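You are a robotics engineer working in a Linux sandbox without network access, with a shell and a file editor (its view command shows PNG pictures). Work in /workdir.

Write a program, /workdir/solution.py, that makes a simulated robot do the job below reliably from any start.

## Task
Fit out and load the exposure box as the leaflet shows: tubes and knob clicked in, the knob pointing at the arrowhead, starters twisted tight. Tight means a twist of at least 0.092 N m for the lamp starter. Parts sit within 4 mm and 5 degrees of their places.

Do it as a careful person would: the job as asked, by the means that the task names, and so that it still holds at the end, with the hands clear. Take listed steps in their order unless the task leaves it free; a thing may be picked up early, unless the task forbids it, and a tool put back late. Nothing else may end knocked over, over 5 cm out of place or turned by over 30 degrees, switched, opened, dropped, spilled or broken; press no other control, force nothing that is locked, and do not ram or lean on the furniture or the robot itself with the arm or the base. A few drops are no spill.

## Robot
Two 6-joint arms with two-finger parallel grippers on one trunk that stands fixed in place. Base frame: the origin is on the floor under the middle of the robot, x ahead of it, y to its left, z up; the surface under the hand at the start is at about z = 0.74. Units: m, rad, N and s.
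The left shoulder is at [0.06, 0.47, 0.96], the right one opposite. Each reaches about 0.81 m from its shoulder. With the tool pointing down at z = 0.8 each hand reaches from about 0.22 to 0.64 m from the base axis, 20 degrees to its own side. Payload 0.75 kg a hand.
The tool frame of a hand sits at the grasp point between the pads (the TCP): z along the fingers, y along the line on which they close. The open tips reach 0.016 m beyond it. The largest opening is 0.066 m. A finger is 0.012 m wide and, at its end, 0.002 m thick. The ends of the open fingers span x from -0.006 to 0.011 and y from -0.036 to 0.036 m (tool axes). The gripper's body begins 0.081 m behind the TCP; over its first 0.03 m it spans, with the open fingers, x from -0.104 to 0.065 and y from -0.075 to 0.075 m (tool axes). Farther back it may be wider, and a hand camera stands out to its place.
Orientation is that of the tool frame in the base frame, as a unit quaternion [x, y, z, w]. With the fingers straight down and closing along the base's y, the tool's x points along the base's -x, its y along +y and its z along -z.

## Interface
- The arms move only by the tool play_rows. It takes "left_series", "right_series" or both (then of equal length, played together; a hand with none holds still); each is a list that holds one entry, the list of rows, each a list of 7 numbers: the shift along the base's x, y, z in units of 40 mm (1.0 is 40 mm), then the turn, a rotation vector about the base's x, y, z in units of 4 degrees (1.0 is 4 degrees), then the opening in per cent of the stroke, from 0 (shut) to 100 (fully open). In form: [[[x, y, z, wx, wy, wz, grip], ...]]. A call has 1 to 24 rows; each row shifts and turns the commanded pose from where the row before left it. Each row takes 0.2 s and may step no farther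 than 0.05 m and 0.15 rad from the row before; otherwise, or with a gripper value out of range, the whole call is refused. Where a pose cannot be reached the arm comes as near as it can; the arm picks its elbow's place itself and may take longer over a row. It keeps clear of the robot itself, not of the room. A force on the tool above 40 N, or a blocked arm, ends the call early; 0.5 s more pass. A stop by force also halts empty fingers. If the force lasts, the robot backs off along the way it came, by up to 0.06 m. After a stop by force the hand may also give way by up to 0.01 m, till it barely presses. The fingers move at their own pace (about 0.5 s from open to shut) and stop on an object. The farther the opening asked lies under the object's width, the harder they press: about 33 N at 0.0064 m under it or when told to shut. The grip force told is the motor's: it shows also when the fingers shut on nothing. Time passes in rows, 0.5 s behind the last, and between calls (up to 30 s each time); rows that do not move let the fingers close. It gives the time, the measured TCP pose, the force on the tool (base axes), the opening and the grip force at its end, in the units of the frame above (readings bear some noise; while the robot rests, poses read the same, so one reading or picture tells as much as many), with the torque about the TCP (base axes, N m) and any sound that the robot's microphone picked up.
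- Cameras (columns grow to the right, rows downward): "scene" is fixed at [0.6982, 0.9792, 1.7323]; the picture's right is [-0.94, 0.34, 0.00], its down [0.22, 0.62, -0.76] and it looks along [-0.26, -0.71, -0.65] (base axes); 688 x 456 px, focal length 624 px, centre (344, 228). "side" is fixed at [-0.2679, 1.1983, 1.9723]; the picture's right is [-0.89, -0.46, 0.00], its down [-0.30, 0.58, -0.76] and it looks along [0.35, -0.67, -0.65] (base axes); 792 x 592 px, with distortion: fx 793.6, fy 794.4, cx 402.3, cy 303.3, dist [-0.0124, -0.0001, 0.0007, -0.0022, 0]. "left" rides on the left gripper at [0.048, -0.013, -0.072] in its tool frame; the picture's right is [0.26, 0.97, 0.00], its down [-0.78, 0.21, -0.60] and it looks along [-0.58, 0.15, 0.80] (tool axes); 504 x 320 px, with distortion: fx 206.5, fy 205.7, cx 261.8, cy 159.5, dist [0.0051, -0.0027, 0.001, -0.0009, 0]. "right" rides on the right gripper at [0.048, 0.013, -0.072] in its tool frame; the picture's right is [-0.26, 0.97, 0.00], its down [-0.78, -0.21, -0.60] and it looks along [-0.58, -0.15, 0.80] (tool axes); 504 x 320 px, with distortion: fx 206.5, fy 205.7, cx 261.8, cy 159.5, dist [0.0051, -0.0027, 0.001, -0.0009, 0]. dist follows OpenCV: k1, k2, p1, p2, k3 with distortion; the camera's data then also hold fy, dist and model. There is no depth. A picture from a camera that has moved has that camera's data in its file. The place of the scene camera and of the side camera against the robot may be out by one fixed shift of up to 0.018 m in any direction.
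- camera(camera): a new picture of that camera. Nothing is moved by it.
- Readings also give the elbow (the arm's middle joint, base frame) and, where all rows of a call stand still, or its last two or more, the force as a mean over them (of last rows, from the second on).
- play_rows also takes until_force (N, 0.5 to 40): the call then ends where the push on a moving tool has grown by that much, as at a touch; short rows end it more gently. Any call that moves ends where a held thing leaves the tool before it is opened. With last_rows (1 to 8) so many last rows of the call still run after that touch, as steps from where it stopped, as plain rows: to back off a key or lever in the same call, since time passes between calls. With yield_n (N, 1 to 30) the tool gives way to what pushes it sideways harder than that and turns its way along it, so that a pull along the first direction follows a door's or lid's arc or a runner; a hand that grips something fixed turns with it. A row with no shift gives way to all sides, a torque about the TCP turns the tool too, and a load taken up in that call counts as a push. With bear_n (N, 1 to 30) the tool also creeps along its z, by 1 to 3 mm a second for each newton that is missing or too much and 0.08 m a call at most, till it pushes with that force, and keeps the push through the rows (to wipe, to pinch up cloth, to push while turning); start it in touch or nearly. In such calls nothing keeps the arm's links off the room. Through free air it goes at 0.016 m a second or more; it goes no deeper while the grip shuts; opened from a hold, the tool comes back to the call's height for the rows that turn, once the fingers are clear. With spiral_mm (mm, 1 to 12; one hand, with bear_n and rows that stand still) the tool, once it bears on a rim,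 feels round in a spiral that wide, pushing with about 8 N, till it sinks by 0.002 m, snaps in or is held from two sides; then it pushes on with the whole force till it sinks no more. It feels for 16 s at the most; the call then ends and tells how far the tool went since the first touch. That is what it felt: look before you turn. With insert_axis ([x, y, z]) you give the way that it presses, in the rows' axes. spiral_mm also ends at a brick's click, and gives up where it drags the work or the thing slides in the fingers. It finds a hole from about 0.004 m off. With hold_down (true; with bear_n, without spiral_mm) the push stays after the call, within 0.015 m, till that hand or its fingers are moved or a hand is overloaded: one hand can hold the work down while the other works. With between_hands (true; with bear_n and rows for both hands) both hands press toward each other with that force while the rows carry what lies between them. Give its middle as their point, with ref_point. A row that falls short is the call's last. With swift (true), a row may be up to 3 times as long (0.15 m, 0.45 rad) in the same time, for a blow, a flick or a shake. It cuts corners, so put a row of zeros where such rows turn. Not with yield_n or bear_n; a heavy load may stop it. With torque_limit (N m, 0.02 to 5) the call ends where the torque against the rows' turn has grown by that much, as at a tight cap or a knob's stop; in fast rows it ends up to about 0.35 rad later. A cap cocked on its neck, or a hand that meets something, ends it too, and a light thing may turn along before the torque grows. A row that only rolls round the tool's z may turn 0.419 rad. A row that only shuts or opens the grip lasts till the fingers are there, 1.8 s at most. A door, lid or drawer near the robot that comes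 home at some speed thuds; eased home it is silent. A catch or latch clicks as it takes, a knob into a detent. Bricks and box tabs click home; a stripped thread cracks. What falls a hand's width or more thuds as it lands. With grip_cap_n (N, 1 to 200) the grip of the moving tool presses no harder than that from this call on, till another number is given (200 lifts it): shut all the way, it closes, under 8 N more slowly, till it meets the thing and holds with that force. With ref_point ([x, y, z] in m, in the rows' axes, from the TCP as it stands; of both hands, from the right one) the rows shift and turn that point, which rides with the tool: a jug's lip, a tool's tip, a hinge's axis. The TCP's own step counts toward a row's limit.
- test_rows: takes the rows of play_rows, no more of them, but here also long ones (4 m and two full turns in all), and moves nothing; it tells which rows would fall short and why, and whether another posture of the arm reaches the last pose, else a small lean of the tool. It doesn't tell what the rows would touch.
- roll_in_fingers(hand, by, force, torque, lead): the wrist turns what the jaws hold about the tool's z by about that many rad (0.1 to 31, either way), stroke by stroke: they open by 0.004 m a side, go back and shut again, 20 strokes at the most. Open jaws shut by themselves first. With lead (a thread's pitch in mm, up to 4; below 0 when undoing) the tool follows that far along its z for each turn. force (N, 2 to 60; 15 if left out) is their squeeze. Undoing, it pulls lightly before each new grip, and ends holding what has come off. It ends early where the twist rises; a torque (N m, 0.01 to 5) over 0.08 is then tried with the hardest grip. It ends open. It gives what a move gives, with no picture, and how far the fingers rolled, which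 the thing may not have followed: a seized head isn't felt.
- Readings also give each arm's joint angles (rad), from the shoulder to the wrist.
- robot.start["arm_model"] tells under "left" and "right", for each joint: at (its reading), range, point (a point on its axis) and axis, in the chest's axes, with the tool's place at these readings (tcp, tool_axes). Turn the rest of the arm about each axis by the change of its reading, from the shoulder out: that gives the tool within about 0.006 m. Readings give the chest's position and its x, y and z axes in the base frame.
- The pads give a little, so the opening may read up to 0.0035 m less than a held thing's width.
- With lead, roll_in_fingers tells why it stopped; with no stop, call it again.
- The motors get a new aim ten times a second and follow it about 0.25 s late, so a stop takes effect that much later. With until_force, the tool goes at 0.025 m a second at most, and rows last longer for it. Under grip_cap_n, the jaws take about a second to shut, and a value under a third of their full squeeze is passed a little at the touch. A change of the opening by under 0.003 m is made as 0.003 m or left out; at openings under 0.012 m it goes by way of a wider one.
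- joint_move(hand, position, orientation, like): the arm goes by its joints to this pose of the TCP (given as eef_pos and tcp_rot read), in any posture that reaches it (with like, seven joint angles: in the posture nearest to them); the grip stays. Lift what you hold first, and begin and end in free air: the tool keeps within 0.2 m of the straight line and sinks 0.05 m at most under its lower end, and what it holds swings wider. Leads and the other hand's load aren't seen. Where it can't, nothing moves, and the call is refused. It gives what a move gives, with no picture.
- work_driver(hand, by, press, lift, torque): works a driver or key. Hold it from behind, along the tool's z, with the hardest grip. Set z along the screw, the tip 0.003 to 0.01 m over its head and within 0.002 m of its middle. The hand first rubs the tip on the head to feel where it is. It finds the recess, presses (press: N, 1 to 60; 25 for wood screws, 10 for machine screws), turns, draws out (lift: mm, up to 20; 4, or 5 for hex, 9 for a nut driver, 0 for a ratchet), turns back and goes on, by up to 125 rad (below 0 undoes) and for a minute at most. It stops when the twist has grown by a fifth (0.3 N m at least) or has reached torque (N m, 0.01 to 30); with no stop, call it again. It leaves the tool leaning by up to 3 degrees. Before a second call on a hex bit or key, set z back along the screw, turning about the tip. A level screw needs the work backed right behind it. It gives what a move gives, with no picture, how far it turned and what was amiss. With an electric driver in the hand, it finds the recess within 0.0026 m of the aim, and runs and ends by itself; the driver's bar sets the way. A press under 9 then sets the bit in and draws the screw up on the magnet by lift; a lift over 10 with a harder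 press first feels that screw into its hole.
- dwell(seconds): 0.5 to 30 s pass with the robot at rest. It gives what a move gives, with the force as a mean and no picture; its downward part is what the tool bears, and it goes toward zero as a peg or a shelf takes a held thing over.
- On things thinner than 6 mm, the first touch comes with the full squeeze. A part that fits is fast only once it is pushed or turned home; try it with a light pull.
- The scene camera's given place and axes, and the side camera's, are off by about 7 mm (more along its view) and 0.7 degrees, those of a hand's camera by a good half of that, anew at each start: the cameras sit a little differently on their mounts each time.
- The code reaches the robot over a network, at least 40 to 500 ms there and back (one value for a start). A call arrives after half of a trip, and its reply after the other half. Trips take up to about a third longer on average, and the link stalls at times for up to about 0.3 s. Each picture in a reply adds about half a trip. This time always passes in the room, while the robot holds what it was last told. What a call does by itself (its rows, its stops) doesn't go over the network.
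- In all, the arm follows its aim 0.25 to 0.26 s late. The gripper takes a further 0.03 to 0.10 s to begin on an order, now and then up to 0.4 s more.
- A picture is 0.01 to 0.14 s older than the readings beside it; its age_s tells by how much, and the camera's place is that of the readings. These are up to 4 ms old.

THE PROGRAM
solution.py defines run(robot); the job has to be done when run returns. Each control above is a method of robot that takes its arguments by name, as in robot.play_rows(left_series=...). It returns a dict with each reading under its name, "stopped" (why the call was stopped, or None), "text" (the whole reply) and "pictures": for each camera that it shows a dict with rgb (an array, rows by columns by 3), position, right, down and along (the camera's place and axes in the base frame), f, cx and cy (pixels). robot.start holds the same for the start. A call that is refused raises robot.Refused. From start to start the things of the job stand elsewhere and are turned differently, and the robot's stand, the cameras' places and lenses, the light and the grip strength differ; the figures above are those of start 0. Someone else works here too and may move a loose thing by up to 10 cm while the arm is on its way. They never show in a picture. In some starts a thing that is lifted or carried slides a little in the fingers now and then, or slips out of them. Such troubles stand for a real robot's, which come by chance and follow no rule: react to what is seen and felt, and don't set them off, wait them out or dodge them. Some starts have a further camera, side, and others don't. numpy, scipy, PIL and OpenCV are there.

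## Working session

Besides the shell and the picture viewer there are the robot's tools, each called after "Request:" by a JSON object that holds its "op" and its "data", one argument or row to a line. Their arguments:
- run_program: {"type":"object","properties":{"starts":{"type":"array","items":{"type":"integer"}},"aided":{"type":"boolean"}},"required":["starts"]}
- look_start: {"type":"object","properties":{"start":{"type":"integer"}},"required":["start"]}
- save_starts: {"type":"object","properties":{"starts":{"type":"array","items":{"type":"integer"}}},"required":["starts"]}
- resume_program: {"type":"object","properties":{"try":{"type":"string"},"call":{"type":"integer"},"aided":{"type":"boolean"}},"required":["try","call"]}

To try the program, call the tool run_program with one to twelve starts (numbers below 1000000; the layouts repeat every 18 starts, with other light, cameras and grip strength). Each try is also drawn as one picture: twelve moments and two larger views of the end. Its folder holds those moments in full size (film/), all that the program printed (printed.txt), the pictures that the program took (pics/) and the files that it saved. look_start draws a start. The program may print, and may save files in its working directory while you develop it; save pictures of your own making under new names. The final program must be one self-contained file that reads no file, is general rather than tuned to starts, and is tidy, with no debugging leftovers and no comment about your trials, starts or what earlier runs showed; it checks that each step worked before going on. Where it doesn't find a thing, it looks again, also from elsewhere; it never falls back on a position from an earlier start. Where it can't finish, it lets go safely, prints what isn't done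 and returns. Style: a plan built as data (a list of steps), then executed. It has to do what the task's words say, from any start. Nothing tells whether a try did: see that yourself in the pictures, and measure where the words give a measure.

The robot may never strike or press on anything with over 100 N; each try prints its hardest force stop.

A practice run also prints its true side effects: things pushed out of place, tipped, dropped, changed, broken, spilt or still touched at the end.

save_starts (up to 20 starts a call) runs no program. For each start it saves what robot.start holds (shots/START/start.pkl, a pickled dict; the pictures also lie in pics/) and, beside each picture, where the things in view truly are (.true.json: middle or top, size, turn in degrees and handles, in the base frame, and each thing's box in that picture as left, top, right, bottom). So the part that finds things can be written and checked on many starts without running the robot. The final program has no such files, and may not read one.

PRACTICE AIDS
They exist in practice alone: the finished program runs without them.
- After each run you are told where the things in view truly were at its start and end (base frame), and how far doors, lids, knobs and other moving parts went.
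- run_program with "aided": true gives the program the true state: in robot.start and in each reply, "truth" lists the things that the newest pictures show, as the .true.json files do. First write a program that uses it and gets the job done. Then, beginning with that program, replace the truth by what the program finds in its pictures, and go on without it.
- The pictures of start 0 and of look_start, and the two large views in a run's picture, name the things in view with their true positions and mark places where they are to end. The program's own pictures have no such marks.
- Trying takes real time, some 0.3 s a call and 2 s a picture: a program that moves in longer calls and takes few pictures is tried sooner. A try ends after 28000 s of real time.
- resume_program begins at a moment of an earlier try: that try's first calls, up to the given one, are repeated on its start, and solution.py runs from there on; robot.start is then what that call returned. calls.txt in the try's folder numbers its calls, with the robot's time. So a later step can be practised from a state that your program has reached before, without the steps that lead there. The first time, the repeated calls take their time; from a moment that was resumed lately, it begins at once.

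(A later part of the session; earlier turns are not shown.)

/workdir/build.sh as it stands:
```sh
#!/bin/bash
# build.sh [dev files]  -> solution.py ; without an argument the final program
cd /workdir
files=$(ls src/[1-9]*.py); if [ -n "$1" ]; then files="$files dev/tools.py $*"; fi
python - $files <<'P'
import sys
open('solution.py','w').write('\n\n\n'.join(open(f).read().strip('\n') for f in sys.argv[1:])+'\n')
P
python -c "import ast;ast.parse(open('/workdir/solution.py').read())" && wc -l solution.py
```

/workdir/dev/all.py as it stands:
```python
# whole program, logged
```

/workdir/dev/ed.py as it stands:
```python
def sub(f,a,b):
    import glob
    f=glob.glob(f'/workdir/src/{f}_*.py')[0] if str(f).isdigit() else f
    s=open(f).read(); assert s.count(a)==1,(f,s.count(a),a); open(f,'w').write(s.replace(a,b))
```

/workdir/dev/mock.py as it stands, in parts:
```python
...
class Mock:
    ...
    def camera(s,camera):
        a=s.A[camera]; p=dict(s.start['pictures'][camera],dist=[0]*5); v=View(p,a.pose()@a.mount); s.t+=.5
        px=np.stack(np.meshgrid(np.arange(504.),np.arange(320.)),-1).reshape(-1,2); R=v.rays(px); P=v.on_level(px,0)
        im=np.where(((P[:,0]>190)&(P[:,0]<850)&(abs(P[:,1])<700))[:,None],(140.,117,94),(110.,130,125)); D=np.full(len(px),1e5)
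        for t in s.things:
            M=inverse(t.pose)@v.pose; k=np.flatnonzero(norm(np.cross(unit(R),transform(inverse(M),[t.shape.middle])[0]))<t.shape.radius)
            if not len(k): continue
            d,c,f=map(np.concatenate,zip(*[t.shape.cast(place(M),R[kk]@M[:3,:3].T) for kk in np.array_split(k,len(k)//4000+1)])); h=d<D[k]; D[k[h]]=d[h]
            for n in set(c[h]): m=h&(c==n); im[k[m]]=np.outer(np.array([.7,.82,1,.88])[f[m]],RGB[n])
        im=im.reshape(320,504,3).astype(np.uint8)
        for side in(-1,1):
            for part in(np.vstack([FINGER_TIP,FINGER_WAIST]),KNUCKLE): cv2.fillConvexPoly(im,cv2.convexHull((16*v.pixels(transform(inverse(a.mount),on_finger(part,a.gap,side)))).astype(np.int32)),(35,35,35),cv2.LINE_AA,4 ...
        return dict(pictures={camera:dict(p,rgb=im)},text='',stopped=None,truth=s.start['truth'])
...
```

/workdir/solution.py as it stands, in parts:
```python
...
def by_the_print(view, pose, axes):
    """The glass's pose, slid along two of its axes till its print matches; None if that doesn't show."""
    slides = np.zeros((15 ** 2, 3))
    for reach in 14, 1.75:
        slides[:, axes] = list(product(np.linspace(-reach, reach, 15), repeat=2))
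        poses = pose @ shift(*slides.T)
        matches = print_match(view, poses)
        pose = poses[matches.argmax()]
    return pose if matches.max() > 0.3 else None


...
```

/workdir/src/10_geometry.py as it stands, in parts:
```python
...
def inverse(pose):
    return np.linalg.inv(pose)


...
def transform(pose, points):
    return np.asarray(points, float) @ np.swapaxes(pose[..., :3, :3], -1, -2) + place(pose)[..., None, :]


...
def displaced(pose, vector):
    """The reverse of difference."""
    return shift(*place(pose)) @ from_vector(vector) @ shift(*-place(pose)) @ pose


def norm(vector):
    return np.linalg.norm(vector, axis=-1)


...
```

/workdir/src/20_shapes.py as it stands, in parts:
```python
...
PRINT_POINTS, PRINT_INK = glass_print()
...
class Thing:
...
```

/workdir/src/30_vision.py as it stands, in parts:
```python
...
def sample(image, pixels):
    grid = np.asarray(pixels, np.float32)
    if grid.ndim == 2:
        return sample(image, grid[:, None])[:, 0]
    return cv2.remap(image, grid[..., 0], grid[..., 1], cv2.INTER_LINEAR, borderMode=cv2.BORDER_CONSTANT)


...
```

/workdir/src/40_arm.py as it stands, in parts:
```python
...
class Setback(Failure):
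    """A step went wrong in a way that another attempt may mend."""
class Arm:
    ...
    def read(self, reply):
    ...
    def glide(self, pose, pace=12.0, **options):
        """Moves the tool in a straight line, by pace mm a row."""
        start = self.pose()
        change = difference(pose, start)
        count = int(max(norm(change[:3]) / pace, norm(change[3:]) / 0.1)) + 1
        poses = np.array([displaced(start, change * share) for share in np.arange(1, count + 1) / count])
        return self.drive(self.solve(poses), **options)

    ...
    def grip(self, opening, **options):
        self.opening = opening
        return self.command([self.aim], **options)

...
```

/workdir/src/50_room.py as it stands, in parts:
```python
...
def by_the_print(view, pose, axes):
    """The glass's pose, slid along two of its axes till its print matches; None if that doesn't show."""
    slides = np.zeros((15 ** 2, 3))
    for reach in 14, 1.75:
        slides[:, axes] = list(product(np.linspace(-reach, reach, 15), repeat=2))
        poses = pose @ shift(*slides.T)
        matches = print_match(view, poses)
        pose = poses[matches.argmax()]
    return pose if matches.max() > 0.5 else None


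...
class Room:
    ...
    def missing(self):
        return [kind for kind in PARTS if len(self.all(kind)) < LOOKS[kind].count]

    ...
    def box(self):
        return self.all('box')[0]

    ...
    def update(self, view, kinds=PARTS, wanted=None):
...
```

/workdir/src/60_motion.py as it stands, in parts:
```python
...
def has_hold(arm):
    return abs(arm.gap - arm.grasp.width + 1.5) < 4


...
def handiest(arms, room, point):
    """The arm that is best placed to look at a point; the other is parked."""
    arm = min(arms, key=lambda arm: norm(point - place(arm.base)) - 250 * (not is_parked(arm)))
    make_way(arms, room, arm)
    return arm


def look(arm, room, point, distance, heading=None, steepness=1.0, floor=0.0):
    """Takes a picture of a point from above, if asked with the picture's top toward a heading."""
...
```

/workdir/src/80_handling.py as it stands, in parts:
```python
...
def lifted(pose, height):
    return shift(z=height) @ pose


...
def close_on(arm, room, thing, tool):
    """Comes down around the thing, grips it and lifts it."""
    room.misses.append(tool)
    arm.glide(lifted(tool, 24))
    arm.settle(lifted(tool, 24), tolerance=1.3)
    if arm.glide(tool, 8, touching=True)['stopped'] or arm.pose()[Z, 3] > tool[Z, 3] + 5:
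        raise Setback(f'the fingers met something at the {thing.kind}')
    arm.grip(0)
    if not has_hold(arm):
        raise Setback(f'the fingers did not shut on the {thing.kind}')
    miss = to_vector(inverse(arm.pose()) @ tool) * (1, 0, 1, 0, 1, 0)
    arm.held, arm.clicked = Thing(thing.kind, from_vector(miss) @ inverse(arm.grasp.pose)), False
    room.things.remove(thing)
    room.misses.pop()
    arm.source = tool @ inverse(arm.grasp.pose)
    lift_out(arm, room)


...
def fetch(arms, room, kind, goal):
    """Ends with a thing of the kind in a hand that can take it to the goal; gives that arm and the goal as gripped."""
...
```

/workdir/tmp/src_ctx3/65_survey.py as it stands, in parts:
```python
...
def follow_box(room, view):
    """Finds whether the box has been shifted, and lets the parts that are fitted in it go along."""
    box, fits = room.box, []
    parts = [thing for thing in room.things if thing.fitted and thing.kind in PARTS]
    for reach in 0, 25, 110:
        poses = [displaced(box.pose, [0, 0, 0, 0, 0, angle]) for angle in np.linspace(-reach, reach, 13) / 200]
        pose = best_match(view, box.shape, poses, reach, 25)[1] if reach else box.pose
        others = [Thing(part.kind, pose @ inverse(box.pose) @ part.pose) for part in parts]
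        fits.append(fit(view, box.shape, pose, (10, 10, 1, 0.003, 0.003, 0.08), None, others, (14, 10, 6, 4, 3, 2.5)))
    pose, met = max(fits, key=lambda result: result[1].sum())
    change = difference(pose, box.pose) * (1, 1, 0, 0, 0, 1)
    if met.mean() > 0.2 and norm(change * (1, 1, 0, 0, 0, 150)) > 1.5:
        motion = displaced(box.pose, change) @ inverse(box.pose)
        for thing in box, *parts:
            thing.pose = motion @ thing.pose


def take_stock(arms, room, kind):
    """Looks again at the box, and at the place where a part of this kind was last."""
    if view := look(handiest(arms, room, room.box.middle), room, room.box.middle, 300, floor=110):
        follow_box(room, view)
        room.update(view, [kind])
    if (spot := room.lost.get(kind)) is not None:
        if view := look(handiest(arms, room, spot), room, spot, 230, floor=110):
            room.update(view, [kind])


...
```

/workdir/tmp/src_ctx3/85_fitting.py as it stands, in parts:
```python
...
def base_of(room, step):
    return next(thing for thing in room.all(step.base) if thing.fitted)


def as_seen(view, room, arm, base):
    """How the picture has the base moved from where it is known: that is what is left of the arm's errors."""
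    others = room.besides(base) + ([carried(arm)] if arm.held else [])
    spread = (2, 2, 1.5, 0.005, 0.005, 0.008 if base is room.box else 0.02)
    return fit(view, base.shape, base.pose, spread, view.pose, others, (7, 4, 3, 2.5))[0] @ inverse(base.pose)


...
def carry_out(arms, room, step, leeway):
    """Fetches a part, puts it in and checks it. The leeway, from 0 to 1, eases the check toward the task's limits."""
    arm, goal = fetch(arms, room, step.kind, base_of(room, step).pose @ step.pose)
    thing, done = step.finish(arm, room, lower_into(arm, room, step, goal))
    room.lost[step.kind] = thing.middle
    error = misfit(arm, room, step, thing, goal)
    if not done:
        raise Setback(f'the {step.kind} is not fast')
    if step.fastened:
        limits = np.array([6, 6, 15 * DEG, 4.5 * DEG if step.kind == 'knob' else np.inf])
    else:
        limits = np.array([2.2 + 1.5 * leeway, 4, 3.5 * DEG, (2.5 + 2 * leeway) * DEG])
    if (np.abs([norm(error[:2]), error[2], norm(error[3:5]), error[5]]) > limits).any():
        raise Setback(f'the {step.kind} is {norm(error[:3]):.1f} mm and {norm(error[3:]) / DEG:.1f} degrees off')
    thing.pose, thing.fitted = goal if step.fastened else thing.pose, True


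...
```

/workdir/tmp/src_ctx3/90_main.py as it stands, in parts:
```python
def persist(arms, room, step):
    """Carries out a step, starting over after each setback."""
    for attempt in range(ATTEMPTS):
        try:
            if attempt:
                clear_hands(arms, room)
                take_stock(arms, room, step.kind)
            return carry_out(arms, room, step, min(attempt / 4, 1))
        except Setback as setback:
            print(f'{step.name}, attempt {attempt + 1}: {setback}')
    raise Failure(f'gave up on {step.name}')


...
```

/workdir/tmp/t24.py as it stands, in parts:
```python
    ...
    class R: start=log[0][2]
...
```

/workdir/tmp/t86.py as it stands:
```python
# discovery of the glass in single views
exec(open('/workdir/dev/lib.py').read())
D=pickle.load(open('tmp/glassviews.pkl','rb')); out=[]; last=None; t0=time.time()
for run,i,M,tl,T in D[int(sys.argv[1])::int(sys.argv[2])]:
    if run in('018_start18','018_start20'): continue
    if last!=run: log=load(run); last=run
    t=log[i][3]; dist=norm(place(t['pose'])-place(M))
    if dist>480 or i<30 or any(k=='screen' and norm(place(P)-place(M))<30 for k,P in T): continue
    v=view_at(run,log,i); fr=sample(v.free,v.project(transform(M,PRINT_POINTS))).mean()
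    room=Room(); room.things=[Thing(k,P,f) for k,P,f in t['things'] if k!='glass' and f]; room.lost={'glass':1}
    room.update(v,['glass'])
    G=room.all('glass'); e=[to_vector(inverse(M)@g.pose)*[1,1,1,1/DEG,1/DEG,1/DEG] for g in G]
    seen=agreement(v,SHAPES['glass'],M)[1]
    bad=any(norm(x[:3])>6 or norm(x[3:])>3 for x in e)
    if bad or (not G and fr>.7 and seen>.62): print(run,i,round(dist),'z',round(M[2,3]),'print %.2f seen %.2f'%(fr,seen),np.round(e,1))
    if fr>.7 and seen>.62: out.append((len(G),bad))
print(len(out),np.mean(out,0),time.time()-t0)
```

View /workdir/tmp/a.png

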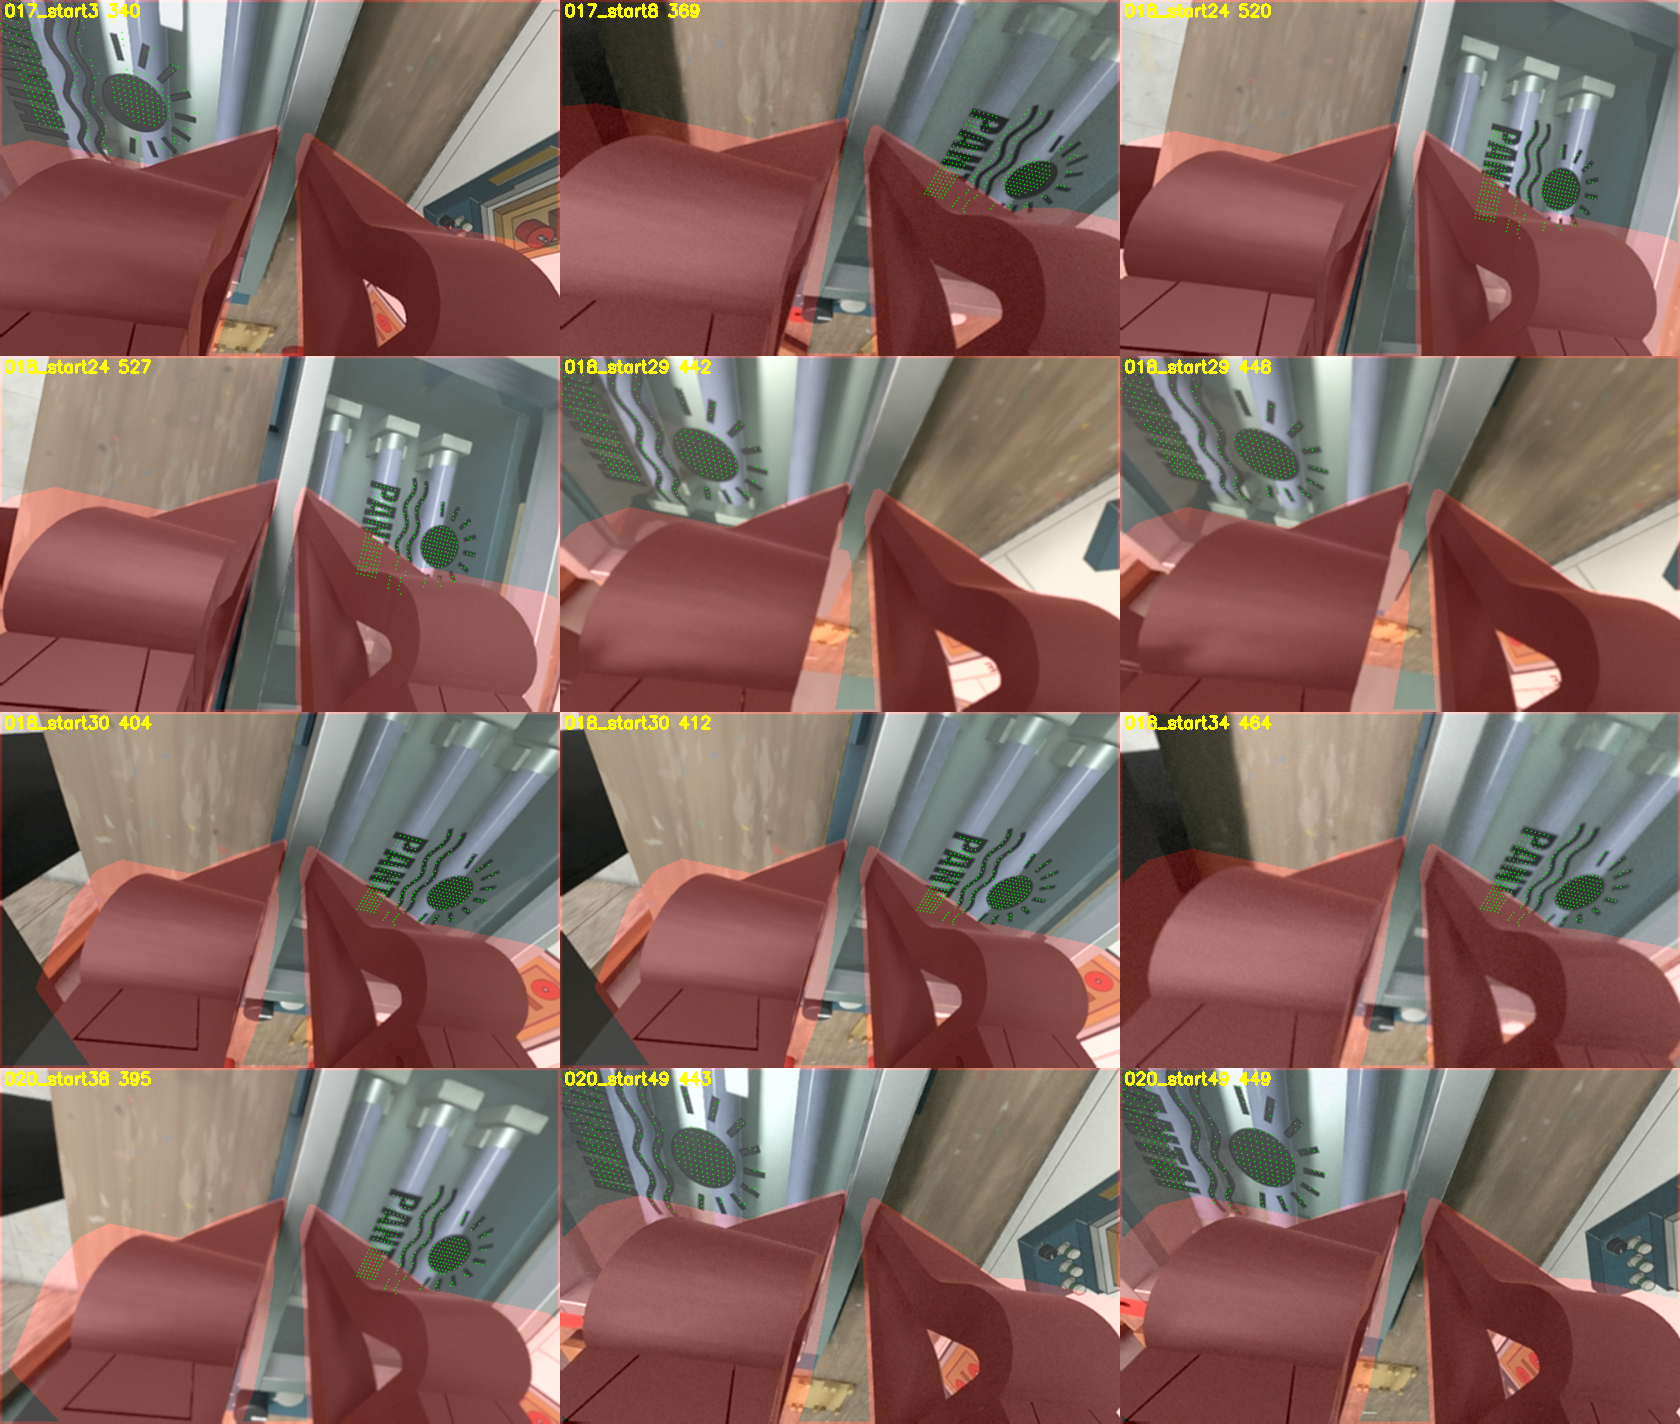

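```bash
cd /workdir && python - <<'P'
exec(open('dev/ed.py').read())
sub(50,"return pose if matches.max() > 0.5 else None","return pose if matches.max() > 0.3 else None")
P
python tmp/t63.py glass 1; (timeout 550 python tmp/t86.py 0 4 > tmp/o1.txt 2>&1 &) ; timeout 550 python tmp/t86.py 2 4; cat tmp/o1.txt
```

```text
glass 17
   none   med [-0.5  0.1  0.6 -0.2] sd [0.6 0.6 1.4 1.1] max [1.3 1.3 3.5 2.7] bad 1
   down4  med [-0.5  0.1  0.4 -0.2] sd [0.7 0.6 1.5 1.1] max [1.6 1.3 3.5 2.7] bad 1
   down8  med [-0.5  0.1  0.3 -0.2] sd [0.7 0.7 1.6 1.1] max [1.6 1.7 3.5 2.7] bad 1
   side5  med [-0.5  0.1  0.6 -0.2] sd [0.7 0.6 1.5 1.1] max [1.7 1.3 3.5 2.7] bad 1
   swing  med [-0.5  0.1  0.7  0.9] sd [0.6 0.7 1.6 1.1] max [1.3 1.4 4.4 3.8] bad 1
   prior  med [-0.5  0.4 -1.2  0. ] sd [1.6 1.  2.8 0. ] max [3.9 1.5 8.2 0. ] bad 4
017_start3 69 470 z 0 print 1.00 seen 0.99 [[-6.3  0.9  0.2 -0.4  0.2  0.5]]
020_start38 61 382 z 0 print 1.00 seen 0.64 []
021_start42 61 444 z 0 print 1.00 seen 0.85 []
022_start36 87 288 z 54 print 0.96 seen 0.74 []
022_start39 182 389 z 46 print 1.00 seen 0.69 []
24 [0.83 0.04] 98.9360237121582
017_start0 98 420 z 0 print 0.90 seen 0.68 []
018_start24 61 442 z 0 print 1.00 seen 0.78 []
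018_start30 69 458 z 0 print 1.00 seen 0.87 []
019_start18 69 421 z 0 print 1.00 seen 1.00 [[ 1.1  6.  -0.  -0.1  0.4  0.1]]
019_start29 61 418 z 0 print 1.00 seen 0.81 []
020_start53 96 385 z 0 print 1.00 seen 0.77 []
021_start39 184 388 z 46 print 0.99 seen 0.69 []
022_start42 61 442 z 0 print 1.00 seen 0.83 []
23 [0.7  0.04] 90.75087332725525
```

```bash
cd /workdir && cat tmp/t24.py; ls runs | tr '\n' ' '; cat tmp/t66.py | head -30
```

```text
# replay the survey of logged runs with the present code
exec(open('/workdir/dev/lib.py').read())
from multiprocessing import Pool
def job(run):
    log=load(run); t0=time.time()
    class R: start=log[0][2]
    arms=[Arm(R,'left'),Arm(R,'right')]; A={a.side:a for a in arms}; room=Room(); V=[]; T={}
    for i,e in enumerate(log):
        t=e[3]
        if t.get('step','survey')!='survey': break
        for x in e[2].get('truth',[]): T[x['name'],tuple(np.round(x['centre'],2))]=true_pose(x)
        if e[0]!='camera' or 'look_for' in t['stack']: continue
        a=A[t['side']]; v=replay_view(a,run,log,i); V.append((a,v))
        if not room.all('box'):
            P=find_box(v)
            if P is None: continue
            room.things.append(Thing('box',P,True))
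        sight_box(arms,a,room,v)
    W=room.box.pose@inverse([M for k,M in T.values() if k=='box'][0])
    P=find_leaflet(reposed(V),room.box); room.things.append(Thing('leaflet',P,True))
    for v in reposed(V)[::-1]: room.update(v)
    o=f'{run} {time.time()-t0:.0f}s n={[len(a.sightings) for a in arms]} missing {room.missing()} '
    for x in room.things:
        c=[W@M for k,M in T.values() if k==x.kind]
        if c and x.kind!='box':
            M=min(c,key=lambda M:norm(place(M)-place(x.pose))); d=difference(x.pose,M)
            o+=x.kind[:3]+'(%.0f,%.0f,%.0f'%tuple(d[:3])+(f';{d[5]/DEG:.0f}' if x.kind in('glass','knob') else '')+') '
    return o
print(*Pool(2).map(job,sys.argv[1:]),sep='\n')
002_start1 003_start1 004_start1 005_start1 006_start0 006_start11 006_start13 006_start8 007_start0 007_start6 008_start0 008_start10 008_start15 008_start2 008_start3 008_start6 009_start2 010_start11 010_start2 011_start2 012_start0 012_start1 013_start1 014_start0 014_start3 014_start8 015_start3 016_start3 017_start0 017_start3 017_start8 018_start18 018_start20 018_start24 018_start29 018_start30 018_start34 019_start18 019_start20 019_start29 019_start34 020_start36 020_start38 020_start39 020_start42 020_start43 020_start47 020_start49 020_start52 020_start53 021_start36 021_start39 021_start42 021_start47 022_start36 022_start39 022_start42 022_start47 023_start36 023_start42 023_start53 023_start54 023_start8 # replay the check of lay_in parts
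exec(open('/workdir/dev/lib.py').read())
np.set_printoptions(precision=1)
for run in sys.argv[1:]:
    log=load(run); W=world(log)
    for i,(n,kw,r,t) in enumerate(log):
        if 'misfit' in t and t['thing'][0] in('glass','screen','pad','weight'):
            k=t['thing'][0]; T=[(W@true_pose(x)[1],x['tilt']) for x in r['truth'] if true_pose(x)[0]==k]; M,tl=min(T,key=lambda M:norm(place(M[0])-place(t['goal'])))
            print(run,i,k,'measured',t['misfit']*[1,1,1,1/DEG,1/DEG,1/DEG],'true',err_of(M,t['goal'])[[0,1,2,5]],tl,'in room',place(M)-place(t['goal']))
```

```bash
cd /workdir && python - <<'P'
exec(open('dev/ed.py').read())
sub(65,'''def take_stock(arms, room, kind):
    """Looks again at the box, and at the place where a part of this kind was last."""
    if view := look(handiest(arms, room, room.box.middle), room, room.box.middle, 300, floor=110):
        follow_box(room, view)
        room.update(view, [kind])
''','''def take_stock(arms, room, kind, goal):
    """Looks again at the box, where a part that was lost may have fallen into its place, and where it was last."""
    if view := look(handiest(arms, room, room.box.middle), room, room.box.middle, 300, floor=110):
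        fallen = Thing(kind, follow_box(room, view) @ goal)
        if kind in room.missing():
            room.things.append(fallen)
        room.update(view, [kind], fallen)
''')
sub(65,'''    """Finds whether the box has been shifted, and lets the parts that are fitted in it go along."""''','''    """Finds how the box has been shifted, if at all, and lets the parts that are fitted in it go along."""''')
sub(65,'''    if met.mean() > 0.2 and norm(change * (1, 1, 0, 0, 0, 150)) > 1.5:
        motion = displaced(box.pose, change) @ inverse(box.pose)
        for thing in box, *parts:
            thing.pose = motion @ thing.pose
''','''    shifted = met.mean() > 0.2 and norm(change * (1, 1, 0, 0, 0, 150)) > 1.5
    motion = displaced(box.pose, shifted * change) @ inverse(box.pose)
    for thing in box, *parts:
        thing.pose = motion @ thing.pose
    return motion
''')
sub(90,"take_stock(arms, room, step.kind)","take_stock(arms, room, step.kind, goal_of(room, step))")
sub(85,'''def as_seen(view''','''def goal_of(room, step):
    return base_of(room, step).pose @ step.pose


def as_seen(view''')
sub(85,"fetch(arms, room, step.kind, base_of(room, step).pose @ step.pose)","fetch(arms, room, step.kind, goal_of(room, step))")
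sub(80,'''    room.misses.append(tool)
    arm.glide(lifted(tool, 24))''','''    room.misses.append(tool)
    arm.glide(lifted(tool, 24))''')
sub(80,'''    arm.grip(0)
    if not has_hold(arm):
        raise Setback(f'the fingers did not shut on the {thing.kind}')
''','''    arm.grip(0)
    room.things.remove(thing)
    if not has_hold(arm):
        raise Setback(f'the fingers did not shut on the {thing.kind}')
''')
sub(80,'''    room.things.remove(thing)
    room.misses.pop()''','''    room.misses.pop()''')
sub(85,"limits = np.array([2.2 + 1.5 * leeway, 4,","limits = np.array([max(2.2 + 1.5 * leeway, 3 * (step.kind == 'glass')), 4,")
P
./build.sh dev/all.py && (timeout 500 python tmp/t24.py 020_start43 020_start52 023_start8 020_start47 > tmp/o1.txt 2>&1 &) ; cd /workdir; timeout 500 python dev/mock.py 0; sleep 45; cat tmp/o1.txt
```

```text
1972 solution.py
[519] Stopped: no glass was found. Not done: glass, screen, pad, weight 1, weight 2.
time 1116.900000000088 cpu 130 calls 524
multiprocessing.pool.RemoteTraceback: 
"""
Traceback (most recent call last):
  File "/workdir/tmp/t24.py", line 5, in job
    log=load(run); t0=time.time()
  File "<string>", line 7, in load
FileNotFoundError: [Errno 2] No such file or directory: '/workdir/runs/020_start43/log.pkl'
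"""

The above exception was the direct cause of the following exception:

Traceback (most recent call last):
  File "/workdir/tmp/t24.py", line 29, in <module>
    print(*Pool(2).map(job,sys.argv[1:]),sep='\n')
           ~~~~~~~~~~~^^^^^^^^^^^^^^^^^^
FileNotFoundError: [Errno 2] No such file or directory: '/workdir/runs/020_start43/log.pkl'
```

```bash
cd /workdir && python - <<'P'
exec(open('dev/ed.py').read())
sub('dev/mock.py',"""        im=im.reshape(320,504,3)""","""            if t.kind=='glass':
                m=h&(c=='pane'); L=transform(M,R[k[m]]*d[m,None]); ink=sample(PRINT_INK.reshape(36,40).astype(np.float32),(L[:,:2]+(40,36))/2) if 0<m.sum()<32000 else np.zeros(m.sum()); im[k[m]]*=(1-.6*np.clip(1.5*ink,0,1))[:,None]
        im=im.reshape(320,504,3)""")
P
ls runs/*/log.pkl | tr '\n' ' ' | sed 's/runs\///g; s/\/log.pkl//g'; (timeout 500 python tmp/t24.py 020_start38 020_start49 023_start8 020_start53 > tmp/o1.txt 2>&1 &) ; cd /workdir; timeout 500 python dev/mock.py 0; sleep 30; cat tmp/o1.txt
```

```text
003_start1 004_start1 005_start1 006_start0 006_start11 006_start13 006_start8 007_start0 007_start6 008_start0 008_start10 008_start15 008_start2 008_start3 008_start6 009_start2 010_start11 010_start2 011_start2 012_start0 012_start1 013_start1 014_start0 014_start3 014_start8 015_start3 016_start3 017_start0 017_start3 017_start8 018_start18 018_start20 018_start24 018_start29 018_start30 018_start34 019_start18 019_start20 019_start29 019_start34 020_start38 020_start49 020_start53 021_start36 021_start39 021_start42 021_start47 022_start36 022_start39 022_start42 022_start47 023_start36 023_start42 023_start53 023_start54 023_start8 time 669.9000000000108 cpu 96 calls 386
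020_start38 39s n=[9, 10] missing [] lea(-8,-1,0) scr(-1,1,-0) gla(-1,1,-0;0) tub(-1,-1,0) tub(-0,-1,0) tub(0,-1,-1) sta(-0,-1,0) sta(-3,1,-1) sta(-3,1,0) wei(-4,2,-0) pad(-4,2,-0) wei(-3,-0,0) kno(-3,0,0;-2) 
020_start49 44s n=[11, 10] missing [] lea(-7,6,0) sta(0,0,0) scr(0,-0,-0) gla(2,-0,1;-0) tub(2,-1,-4) tub(0,0,-0) sta(1,-0,0) sta(0,-1,0) wei(0,-0,0) kno(-0,-1,0;2) pad(0,0,-0) wei(0,0,0) tub(0,0,0) 
023_start8 48s n=[9, 11] missing [] lea(-8,-6,0) sta(-0,-0,0) scr(0,0,0) gla(1,1,0;1) tub(-0,1,1) sta(1,-1,-2) sta(-1,-1,1) wei(-1,-0,1) tub(-1,-1,0) kno(-2,-1,1;-3) pad(-2,-1,0) wei(-1,-2,0) tub(-1,-1,0) 
020_start53 41s n=[8, 11] missing [] lea(-6,2,0) scr(0,-0,-0) gla(1,-0,-0;0) tub(-1,-1,-1) sta(-0,1,-1) sta(-2,0,0) tub(-0,-1,-0) kno(0,-0,1;1) wei(-1,-1,-0) wei(0,0,0) tub(0,-2,1) sta(0,-0,0) pad(-2,1,-0) 
```

```bash
cd /workdir && ./build.sh dev/all.py
```

```text
1972 solution.py
```

Request:
{"op": "run_program", "data": {
  "starts": [58,59,63,68,55,64],
  "aided": true
}}

```text
start 58: the program ran to its end; ended at 1093 s after 556 calls; force stops 0; side effects: none; picture: runs/024_start58/film.png
truly, at the start (base frame, m): framed glass middle [0.597, 0.402, 0.749], turned -150.0 degrees; pink coated screen middle [0.339, 0.363, 0.754], turned -167.0 degrees; pressure pad middle [0.309, -0.197, 0.765], turned -85.0 degrees; red ring weight middle [0.33, -0.334, 0.75], turned -65.0 degrees; red ring weight middle [0.431, -0.359, 0.75], turned -107.0 degrees; lamp tube middle [0.494, -0.267, 0.753], turned -89.0 degrees; lamp starter middle [0.42, -0.144, 0.75], turned 40.0 degrees; lamp tube middle [0.53, -0.266, 0.753], turned -89.0 degrees; lamp starter middle [0.398, -0.21, 0.75], turned 73.0 degrees; lamp tube middle [0.566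, -0.266, 0.753], turned -89.0 degrees; lamp starter middle [0.425, -0.271, 0.75], turned -132.0 degrees; timer knob middle [0.332, -0.452, 0.748], turned 76.0 degrees; exposure box middle [0.435, 0.051, 0.767], turned -90.0 degrees; tube rest middle [0.531, -0.266, 0.746], turned -89.0 degrees
truly, at the end (base frame, m): framed glass middle [0.434, 0.1, 0.795], turned -90.0 degrees; pink coated screen middle [0.434, 0.099, 0.805], turned 90.0 degrees; pressure pad middle [0.434, 0.098, 0.818], turned -90.0 degrees; red ring weight middle [0.434, 0.14, 0.824], turned 7.0 degrees; red ring weight middle [0.435, 0.056, 0.824], turned 141.0 degrees; lamp tube middle [0.477, 0.1, 0.762], turned -90.0 degrees; lamp starter middle [0.49, -0.042, 0.78], turned 145.0 degrees; lamp tube middle [0.435, 0.1, 0.762], turned -90.0 degrees; lamp starter middle [0.445, -0.042, 0.78], turned -161.0 degrees; lamp tube middle [0.393, 0.1, 0.762], turned -90.0 degrees; lamp starter middle [0.4, -0.042, 0.78], turned 44.0 degrees; timer knob middle [0.377, -0.083, 0.783], turned -89.0 degrees; tube rest middle [0.528, -0.267, 0.746], turned -88.0 degrees
[505] weight 2, attempt 1: the weight has slid too far in the fingers
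time 1093.0 cpu 63 calls 557

start 59: the program ran to its end; ended at 901 s after 503 calls; force stops 0; side effects: none; picture: runs/024_start59/film.png
truly, at the start (base frame, m): framed glass middle [0.666, 0.438, 0.749], turned -150.0 degrees; pink coated screen middle [0.336, 0.359, 0.754], turned -61.0 degrees; pressure pad middle [0.284, -0.175, 0.765], turned -97.0 degrees; red ring weight middle [0.362, -0.411, 0.75], turned 175.0 degrees; red ring weight middle [0.368, -0.349, 0.75], turned -90.0 degrees; lamp tube middle [0.511, -0.207, 0.753], turned -100.0 degrees; lamp starter middle [0.415, -0.168, 0.75], turned -163.0 degrees; lamp tube middle [0.547, -0.214, 0.753], turned -100.0 degrees; lamp starter middle [0.374, -0.257, 0.75], turned 159.0 degrees; lamp tube middle [0.687, -0.326, 0.748], turned 116.0 degrees; lamp starter middle [0.459, -0.321, 0.758], turned -101.0 degrees; timer knob middle [0.514, -0.362, 0.748], turned 151.0 degrees; exposure box middle [0.435, 0.051, 0.767], turned -90.0 degrees; tube rest middle [0.547, -0.214, 0.746], turned -100.0 degrees
truly, at the end (base frame, m): framed glass middle [0.434, 0.1, 0.795], turned -90.0 degrees; pink coated screen middle [0.436, 0.101, 0.805], turned -90.0 degrees; pressure pad middle [0.437, 0.1, 0.818], turned -90.0 degrees; red ring weight middle [0.437, 0.059, 0.824], turned 69.0 degrees; red ring weight middle [0.437, 0.141, 0.824], turned -53.0 degrees; lamp tube middle [0.477, 0.1, 0.762], turned -90.0 degrees; lamp starter middle [0.49, -0.042, 0.78], turned -171.0 degrees; lamp tube middle [0.435, 0.1, 0.762], turned -90.0 degrees; lamp starter middle [0.445, -0.042, 0.78], turned -137.0 degrees; lamp tube middle [0.393, 0.1, 0.762], turned 90.0 degrees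; lamp starter middle [0.4, -0.042, 0.78], turned -171.0 degrees; timer knob middle [0.377, -0.083, 0.783], turned -90.0 degrees
time 900.8 cpu 60 calls 504

start 63: the program ran to its end; ended at 842 s after 478 calls; force stops 0; side effects: none; picture: runs/024_start63/film.png
truly, at the start (base frame, m): framed glass middle [0.571, 0.321, 0.749], turned 144.0 degrees; pink coated screen middle [0.335, 0.23, 0.754], turned -70.0 degrees; pressure pad middle [0.255, -0.338, 0.765], turned -83.0 degrees; red ring weight middle [0.287, -0.533, 0.75], turned -75.0 degrees; red ring weight middle [0.555, -0.506, 0.75], turned 139.0 degrees; lamp tube middle [0.431, -0.303, 0.753], turned -95.0 degrees; lamp starter middle [0.262, -0.2, 0.75], turned -80.0 degrees; lamp tube middle [0.467, -0.306, 0.753], turned -95.0 degrees; lamp starter middle [0.344, -0.274, 0.75], turned -167.0 degrees; lamp tube middle [0.503, -0.309, 0.753], turned -95.0 degrees; lamp starter middle [0.366, -0.369, 0.75], turned -102.0 degrees; timer knob middle [0.449, -0.418, 0.748], turned -163.0 degrees; exposure box middle [0.385, -0.049, 0.767], turned -90.0 degrees; tube rest middle [0.467, -0.306, 0.746], turned -95.0 degrees; exposure leaflet middle [0.656, -0.05, 0.873], turned -92.0 degrees
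truly, at the end (base frame, m): framed glass middle [0.384, -0.001, 0.795], turned -90.0 degrees; pink coated screen middle [0.384, 0.0, 0.805], turned -90.0 degrees; pressure pad middle [0.383, 0.001, 0.818], turned -91.0 degrees; red ring weight middle [0.382, -0.042, 0.824], turned -6.0 degrees; red ring weight middle [0.383, 0.043, 0.824], turned -160.0 degrees; lamp tube middle [0.427, -0.001, 0.762], turned -90.0 degrees; lamp starter middle [0.394, -0.143, 0.78], turned 152.0 degrees; lamp tube middle [0.385, 0.0, 0.762], turned -90.0 degrees; lamp starter middle [0.439, -0.143, 0.78], turned 158.0 degrees; lamp tube middle [0.343, 0.0, 0.762], turned -90.0 degrees; lamp starter middle [0.349, -0.142, 0.78], turned -172.0 degrees; timer knob middle [0.326, -0.183, 0.783], turned -91.0 degrees; tube rest middle [0.464, -0.309, 0.746], turned -89.0 degrees
[398] pad, attempt 1: the pad is 3.2 mm and 0.6 degrees off
time 842.1 cpu 73 calls 479

start 68: the program ran to its end; ended at 1068 s after 570 calls; force stops 0; side effects: none; picture: runs/024_start68/film.png
truly, at the start (base frame, m): framed glass middle [0.602, 0.465, 0.749], turned -112.0 degrees; pink coated screen middle [0.399, 0.359, 0.754], turned -84.0 degrees; pressure pad middle [0.376, -0.213, 0.765], turned -84.0 degrees; red ring weight middle [0.304, -0.359, 0.75], turned -121.0 degrees; red ring weight middle [0.55, -0.378, 0.75], turned 98.0 degrees; lamp tube middle [0.544, -0.265, 0.753], turned -94.0 degrees; lamp starter middle [0.518, -0.151, 0.75], turned -7.0 degrees; lamp tube middle [0.58, -0.268, 0.753], turned -94.0 degrees; lamp starter middle [0.597, -0.167, 0.75], turned -17.0 degrees; lamp tube middle [0.616, -0.271, 0.753], turned -94.0 degrees; lamp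 starter middle [0.495, -0.247, 0.758], turned -71.0 degrees; timer knob middle [0.482, -0.412, 0.748], turned 150.0 degrees; exposure box middle [0.485, 0.051, 0.767], turned -90.0 degrees; tube rest middle [0.581, -0.268, 0.746], turned -94.0 degrees; exposure leaflet middle [0.758, -0.019, 0.873], turned -92.0 degrees
truly, at the end (base frame, m): framed glass middle [0.485, 0.1, 0.795], turned -90.0 degrees; pink coated screen middle [0.484, 0.099, 0.805], turned 90.0 degrees; pressure pad middle [0.484, 0.099, 0.818], turned -90.0 degrees; red ring weight middle [0.484, 0.056, 0.824], turned 70.0 degrees; red ring weight middle [0.484, 0.14, 0.824], turned 157.0 degrees; lamp tube middle [0.526, 0.099, 0.762], turned -90.0 degrees; lamp starter middle [0.539, -0.043, 0.78], turned 89.0 degrees; lamp tube middle [0.484, 0.099, 0.762], turned -90.0 degrees; lamp starter middle [0.494, -0.043, 0.78], turned 81.0 degrees; lamp tube middle [0.442, 0.1, 0.762], turned -90.0 degrees; lamp starter middle [0.449, -0.042, 0.78], turned -157.0 degrees; timer knob middle [0.426, -0.083, 0.783], turned -89.0 degrees
[492] weight 1, attempt 1: the weight slipped from the fingers
[538] weight 2, attempt 1: the weight slipped from the fingers
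time 1068.0 cpu 64 calls 571

start 55: the program ran to its end; ended at 726 s after 408 calls; force stops 0; side effects: none; picture: runs/024_start55/film.png
truly, at the start (base frame, m): framed glass middle [0.539, 0.394, 0.749], turned 14.0 degrees; pink coated screen middle [0.288, 0.298, 0.754], turned -114.0 degrees; pressure pad middle [0.252, -0.292, 0.765], turned -92.0 degrees; red ring weight middle [0.253, -0.405, 0.75], turned -91.0 degrees; red ring weight middle [0.388, -0.385, 0.75], turned -72.0 degrees; lamp tube middle [0.45, -0.306, 0.753], turned -90.0 degrees; lamp starter middle [0.529, -0.138, 0.75], turned 102.0 degrees; lamp tube middle [0.486, -0.307, 0.753], turned -90.0 degrees; lamp starter middle [0.454, -0.206, 0.758], turned -117.0 degrees; lamp tube middle [0.632, -0.306, 0.748], turned 110.0 degrees; lamp starter middle [0.386, -0.227, 0.75], turned -9.0 degrees; timer knob middle [0.484, -0.479, 0.748], turned -92.0 degrees; exposure box middle [0.385, 0.001, 0.767], turned -90.0 degrees; tube rest middle [0.487, -0.307, 0.746], turned -90.0 degrees; exposure leaflet middle [0.665, 0.037, 0.873], turned -93.0 degrees
truly, at the end (base frame, m): framed glass middle [0.386, 0.049, 0.795], turned -90.0 degrees; pink coated screen middle [0.386, 0.05, 0.805], turned 89.0 degrees; pressure pad middle [0.385, 0.05, 0.818], turned 90.0 degrees; red ring weight middle [0.385, 0.093, 0.824], turned 157.0 degrees; red ring weight middle [0.385, 0.009, 0.824], turned -19.0 degrees; lamp tube middle [0.427, 0.05, 0.762], turned -90.0 degrees; lamp starter middle [0.44, -0.092, 0.78], turned 173.0 degrees; lamp tube middle [0.385, 0.05, 0.762], turned 90.0 degrees; lamp starter middle [0.395, -0.092, 0.78], turned 158.0 degrees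; lamp tube middle [0.343, 0.05, 0.762], turned 90.0 degrees; lamp starter middle [0.35, -0.092, 0.78], turned -132.0 degrees; timer knob middle [0.327, -0.133, 0.783], turned -90.0 degrees; tube rest middle [0.484, -0.308, 0.746], turned -90.0 degrees
time 725.5 cpu 53 calls 409

start 64: the program ran to its end; ended at 1007 s after 511 calls; force stops 0; side effects: none; picture: runs/024_start64/film.png
truly, at the start (base frame, m): framed glass middle [0.557, 0.468, 0.749], turned -117.0 degrees; pink coated screen middle [0.334, 0.392, 0.754], turned -71.0 degrees; pressure pad middle [0.295, -0.228, 0.765], turned -90.0 degrees; red ring weight middle [0.32, -0.408, 0.75], turned 51.0 degrees; red ring weight middle [0.284, -0.022, 0.75], turned -174.0 degrees; lamp tube middle [0.474, -0.252, 0.748], turned -87.0 degrees; lamp starter middle [0.529, -0.196, 0.758], turned -106.0 degrees; lamp tube middle [0.632, -0.235, 0.753], turned -78.0 degrees; lamp starter middle [0.405, -0.179, 0.758], turned -79.0 degrees; lamp tube middle [0.667, -0.227, 0.753], turned -78.0 degrees; lamp starter middle [0.382, -0.322, 0.75], turned -112.0 degrees; timer knob middle [0.272, -0.343, 0.748], turned -83.0 degrees; exposure box middle [0.435, 0.051, 0.767], turned -90.0 degrees; tube rest middle [0.632, -0.235, 0.746], turned -78.0 degrees; exposure leaflet middle [0.729, 0.09, 0.873], turned -98.0 degrees
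truly, at the end (base frame, m): framed glass middle [0.435, 0.099, 0.795], turned -90.0 degrees; pink coated screen middle [0.436, 0.1, 0.805], turned 90.0 degrees; pressure pad middle [0.436, 0.1, 0.818], turned 90.0 degrees; red ring weight middle [0.436, 0.058, 0.824], turned -71.0 degrees; red ring weight middle [0.435, 0.141, 0.824], turned -117.0 degrees; lamp tube middle [0.393, 0.1, 0.762], turned -90.0 degrees; lamp starter middle [0.489, -0.042, 0.78], turned 166.0 degrees; lamp tube middle [0.477, 0.1, 0.762], turned -90.0 degrees; lamp starter middle [0.444, -0.042, 0.78], turned 174.0 degrees; lamp tube middle [0.435, 0.1, 0.762], turned 90.0 degrees; lamp starter middle [0.399, -0.042, 0.78], turned 155.0 degrees; timer knob middle [0.376, -0.083, 0.783], turned -90.0 degrees
[207] tube 3, attempt 1: the tube is not fast
time 1006.5 cpu 52 calls 512
```

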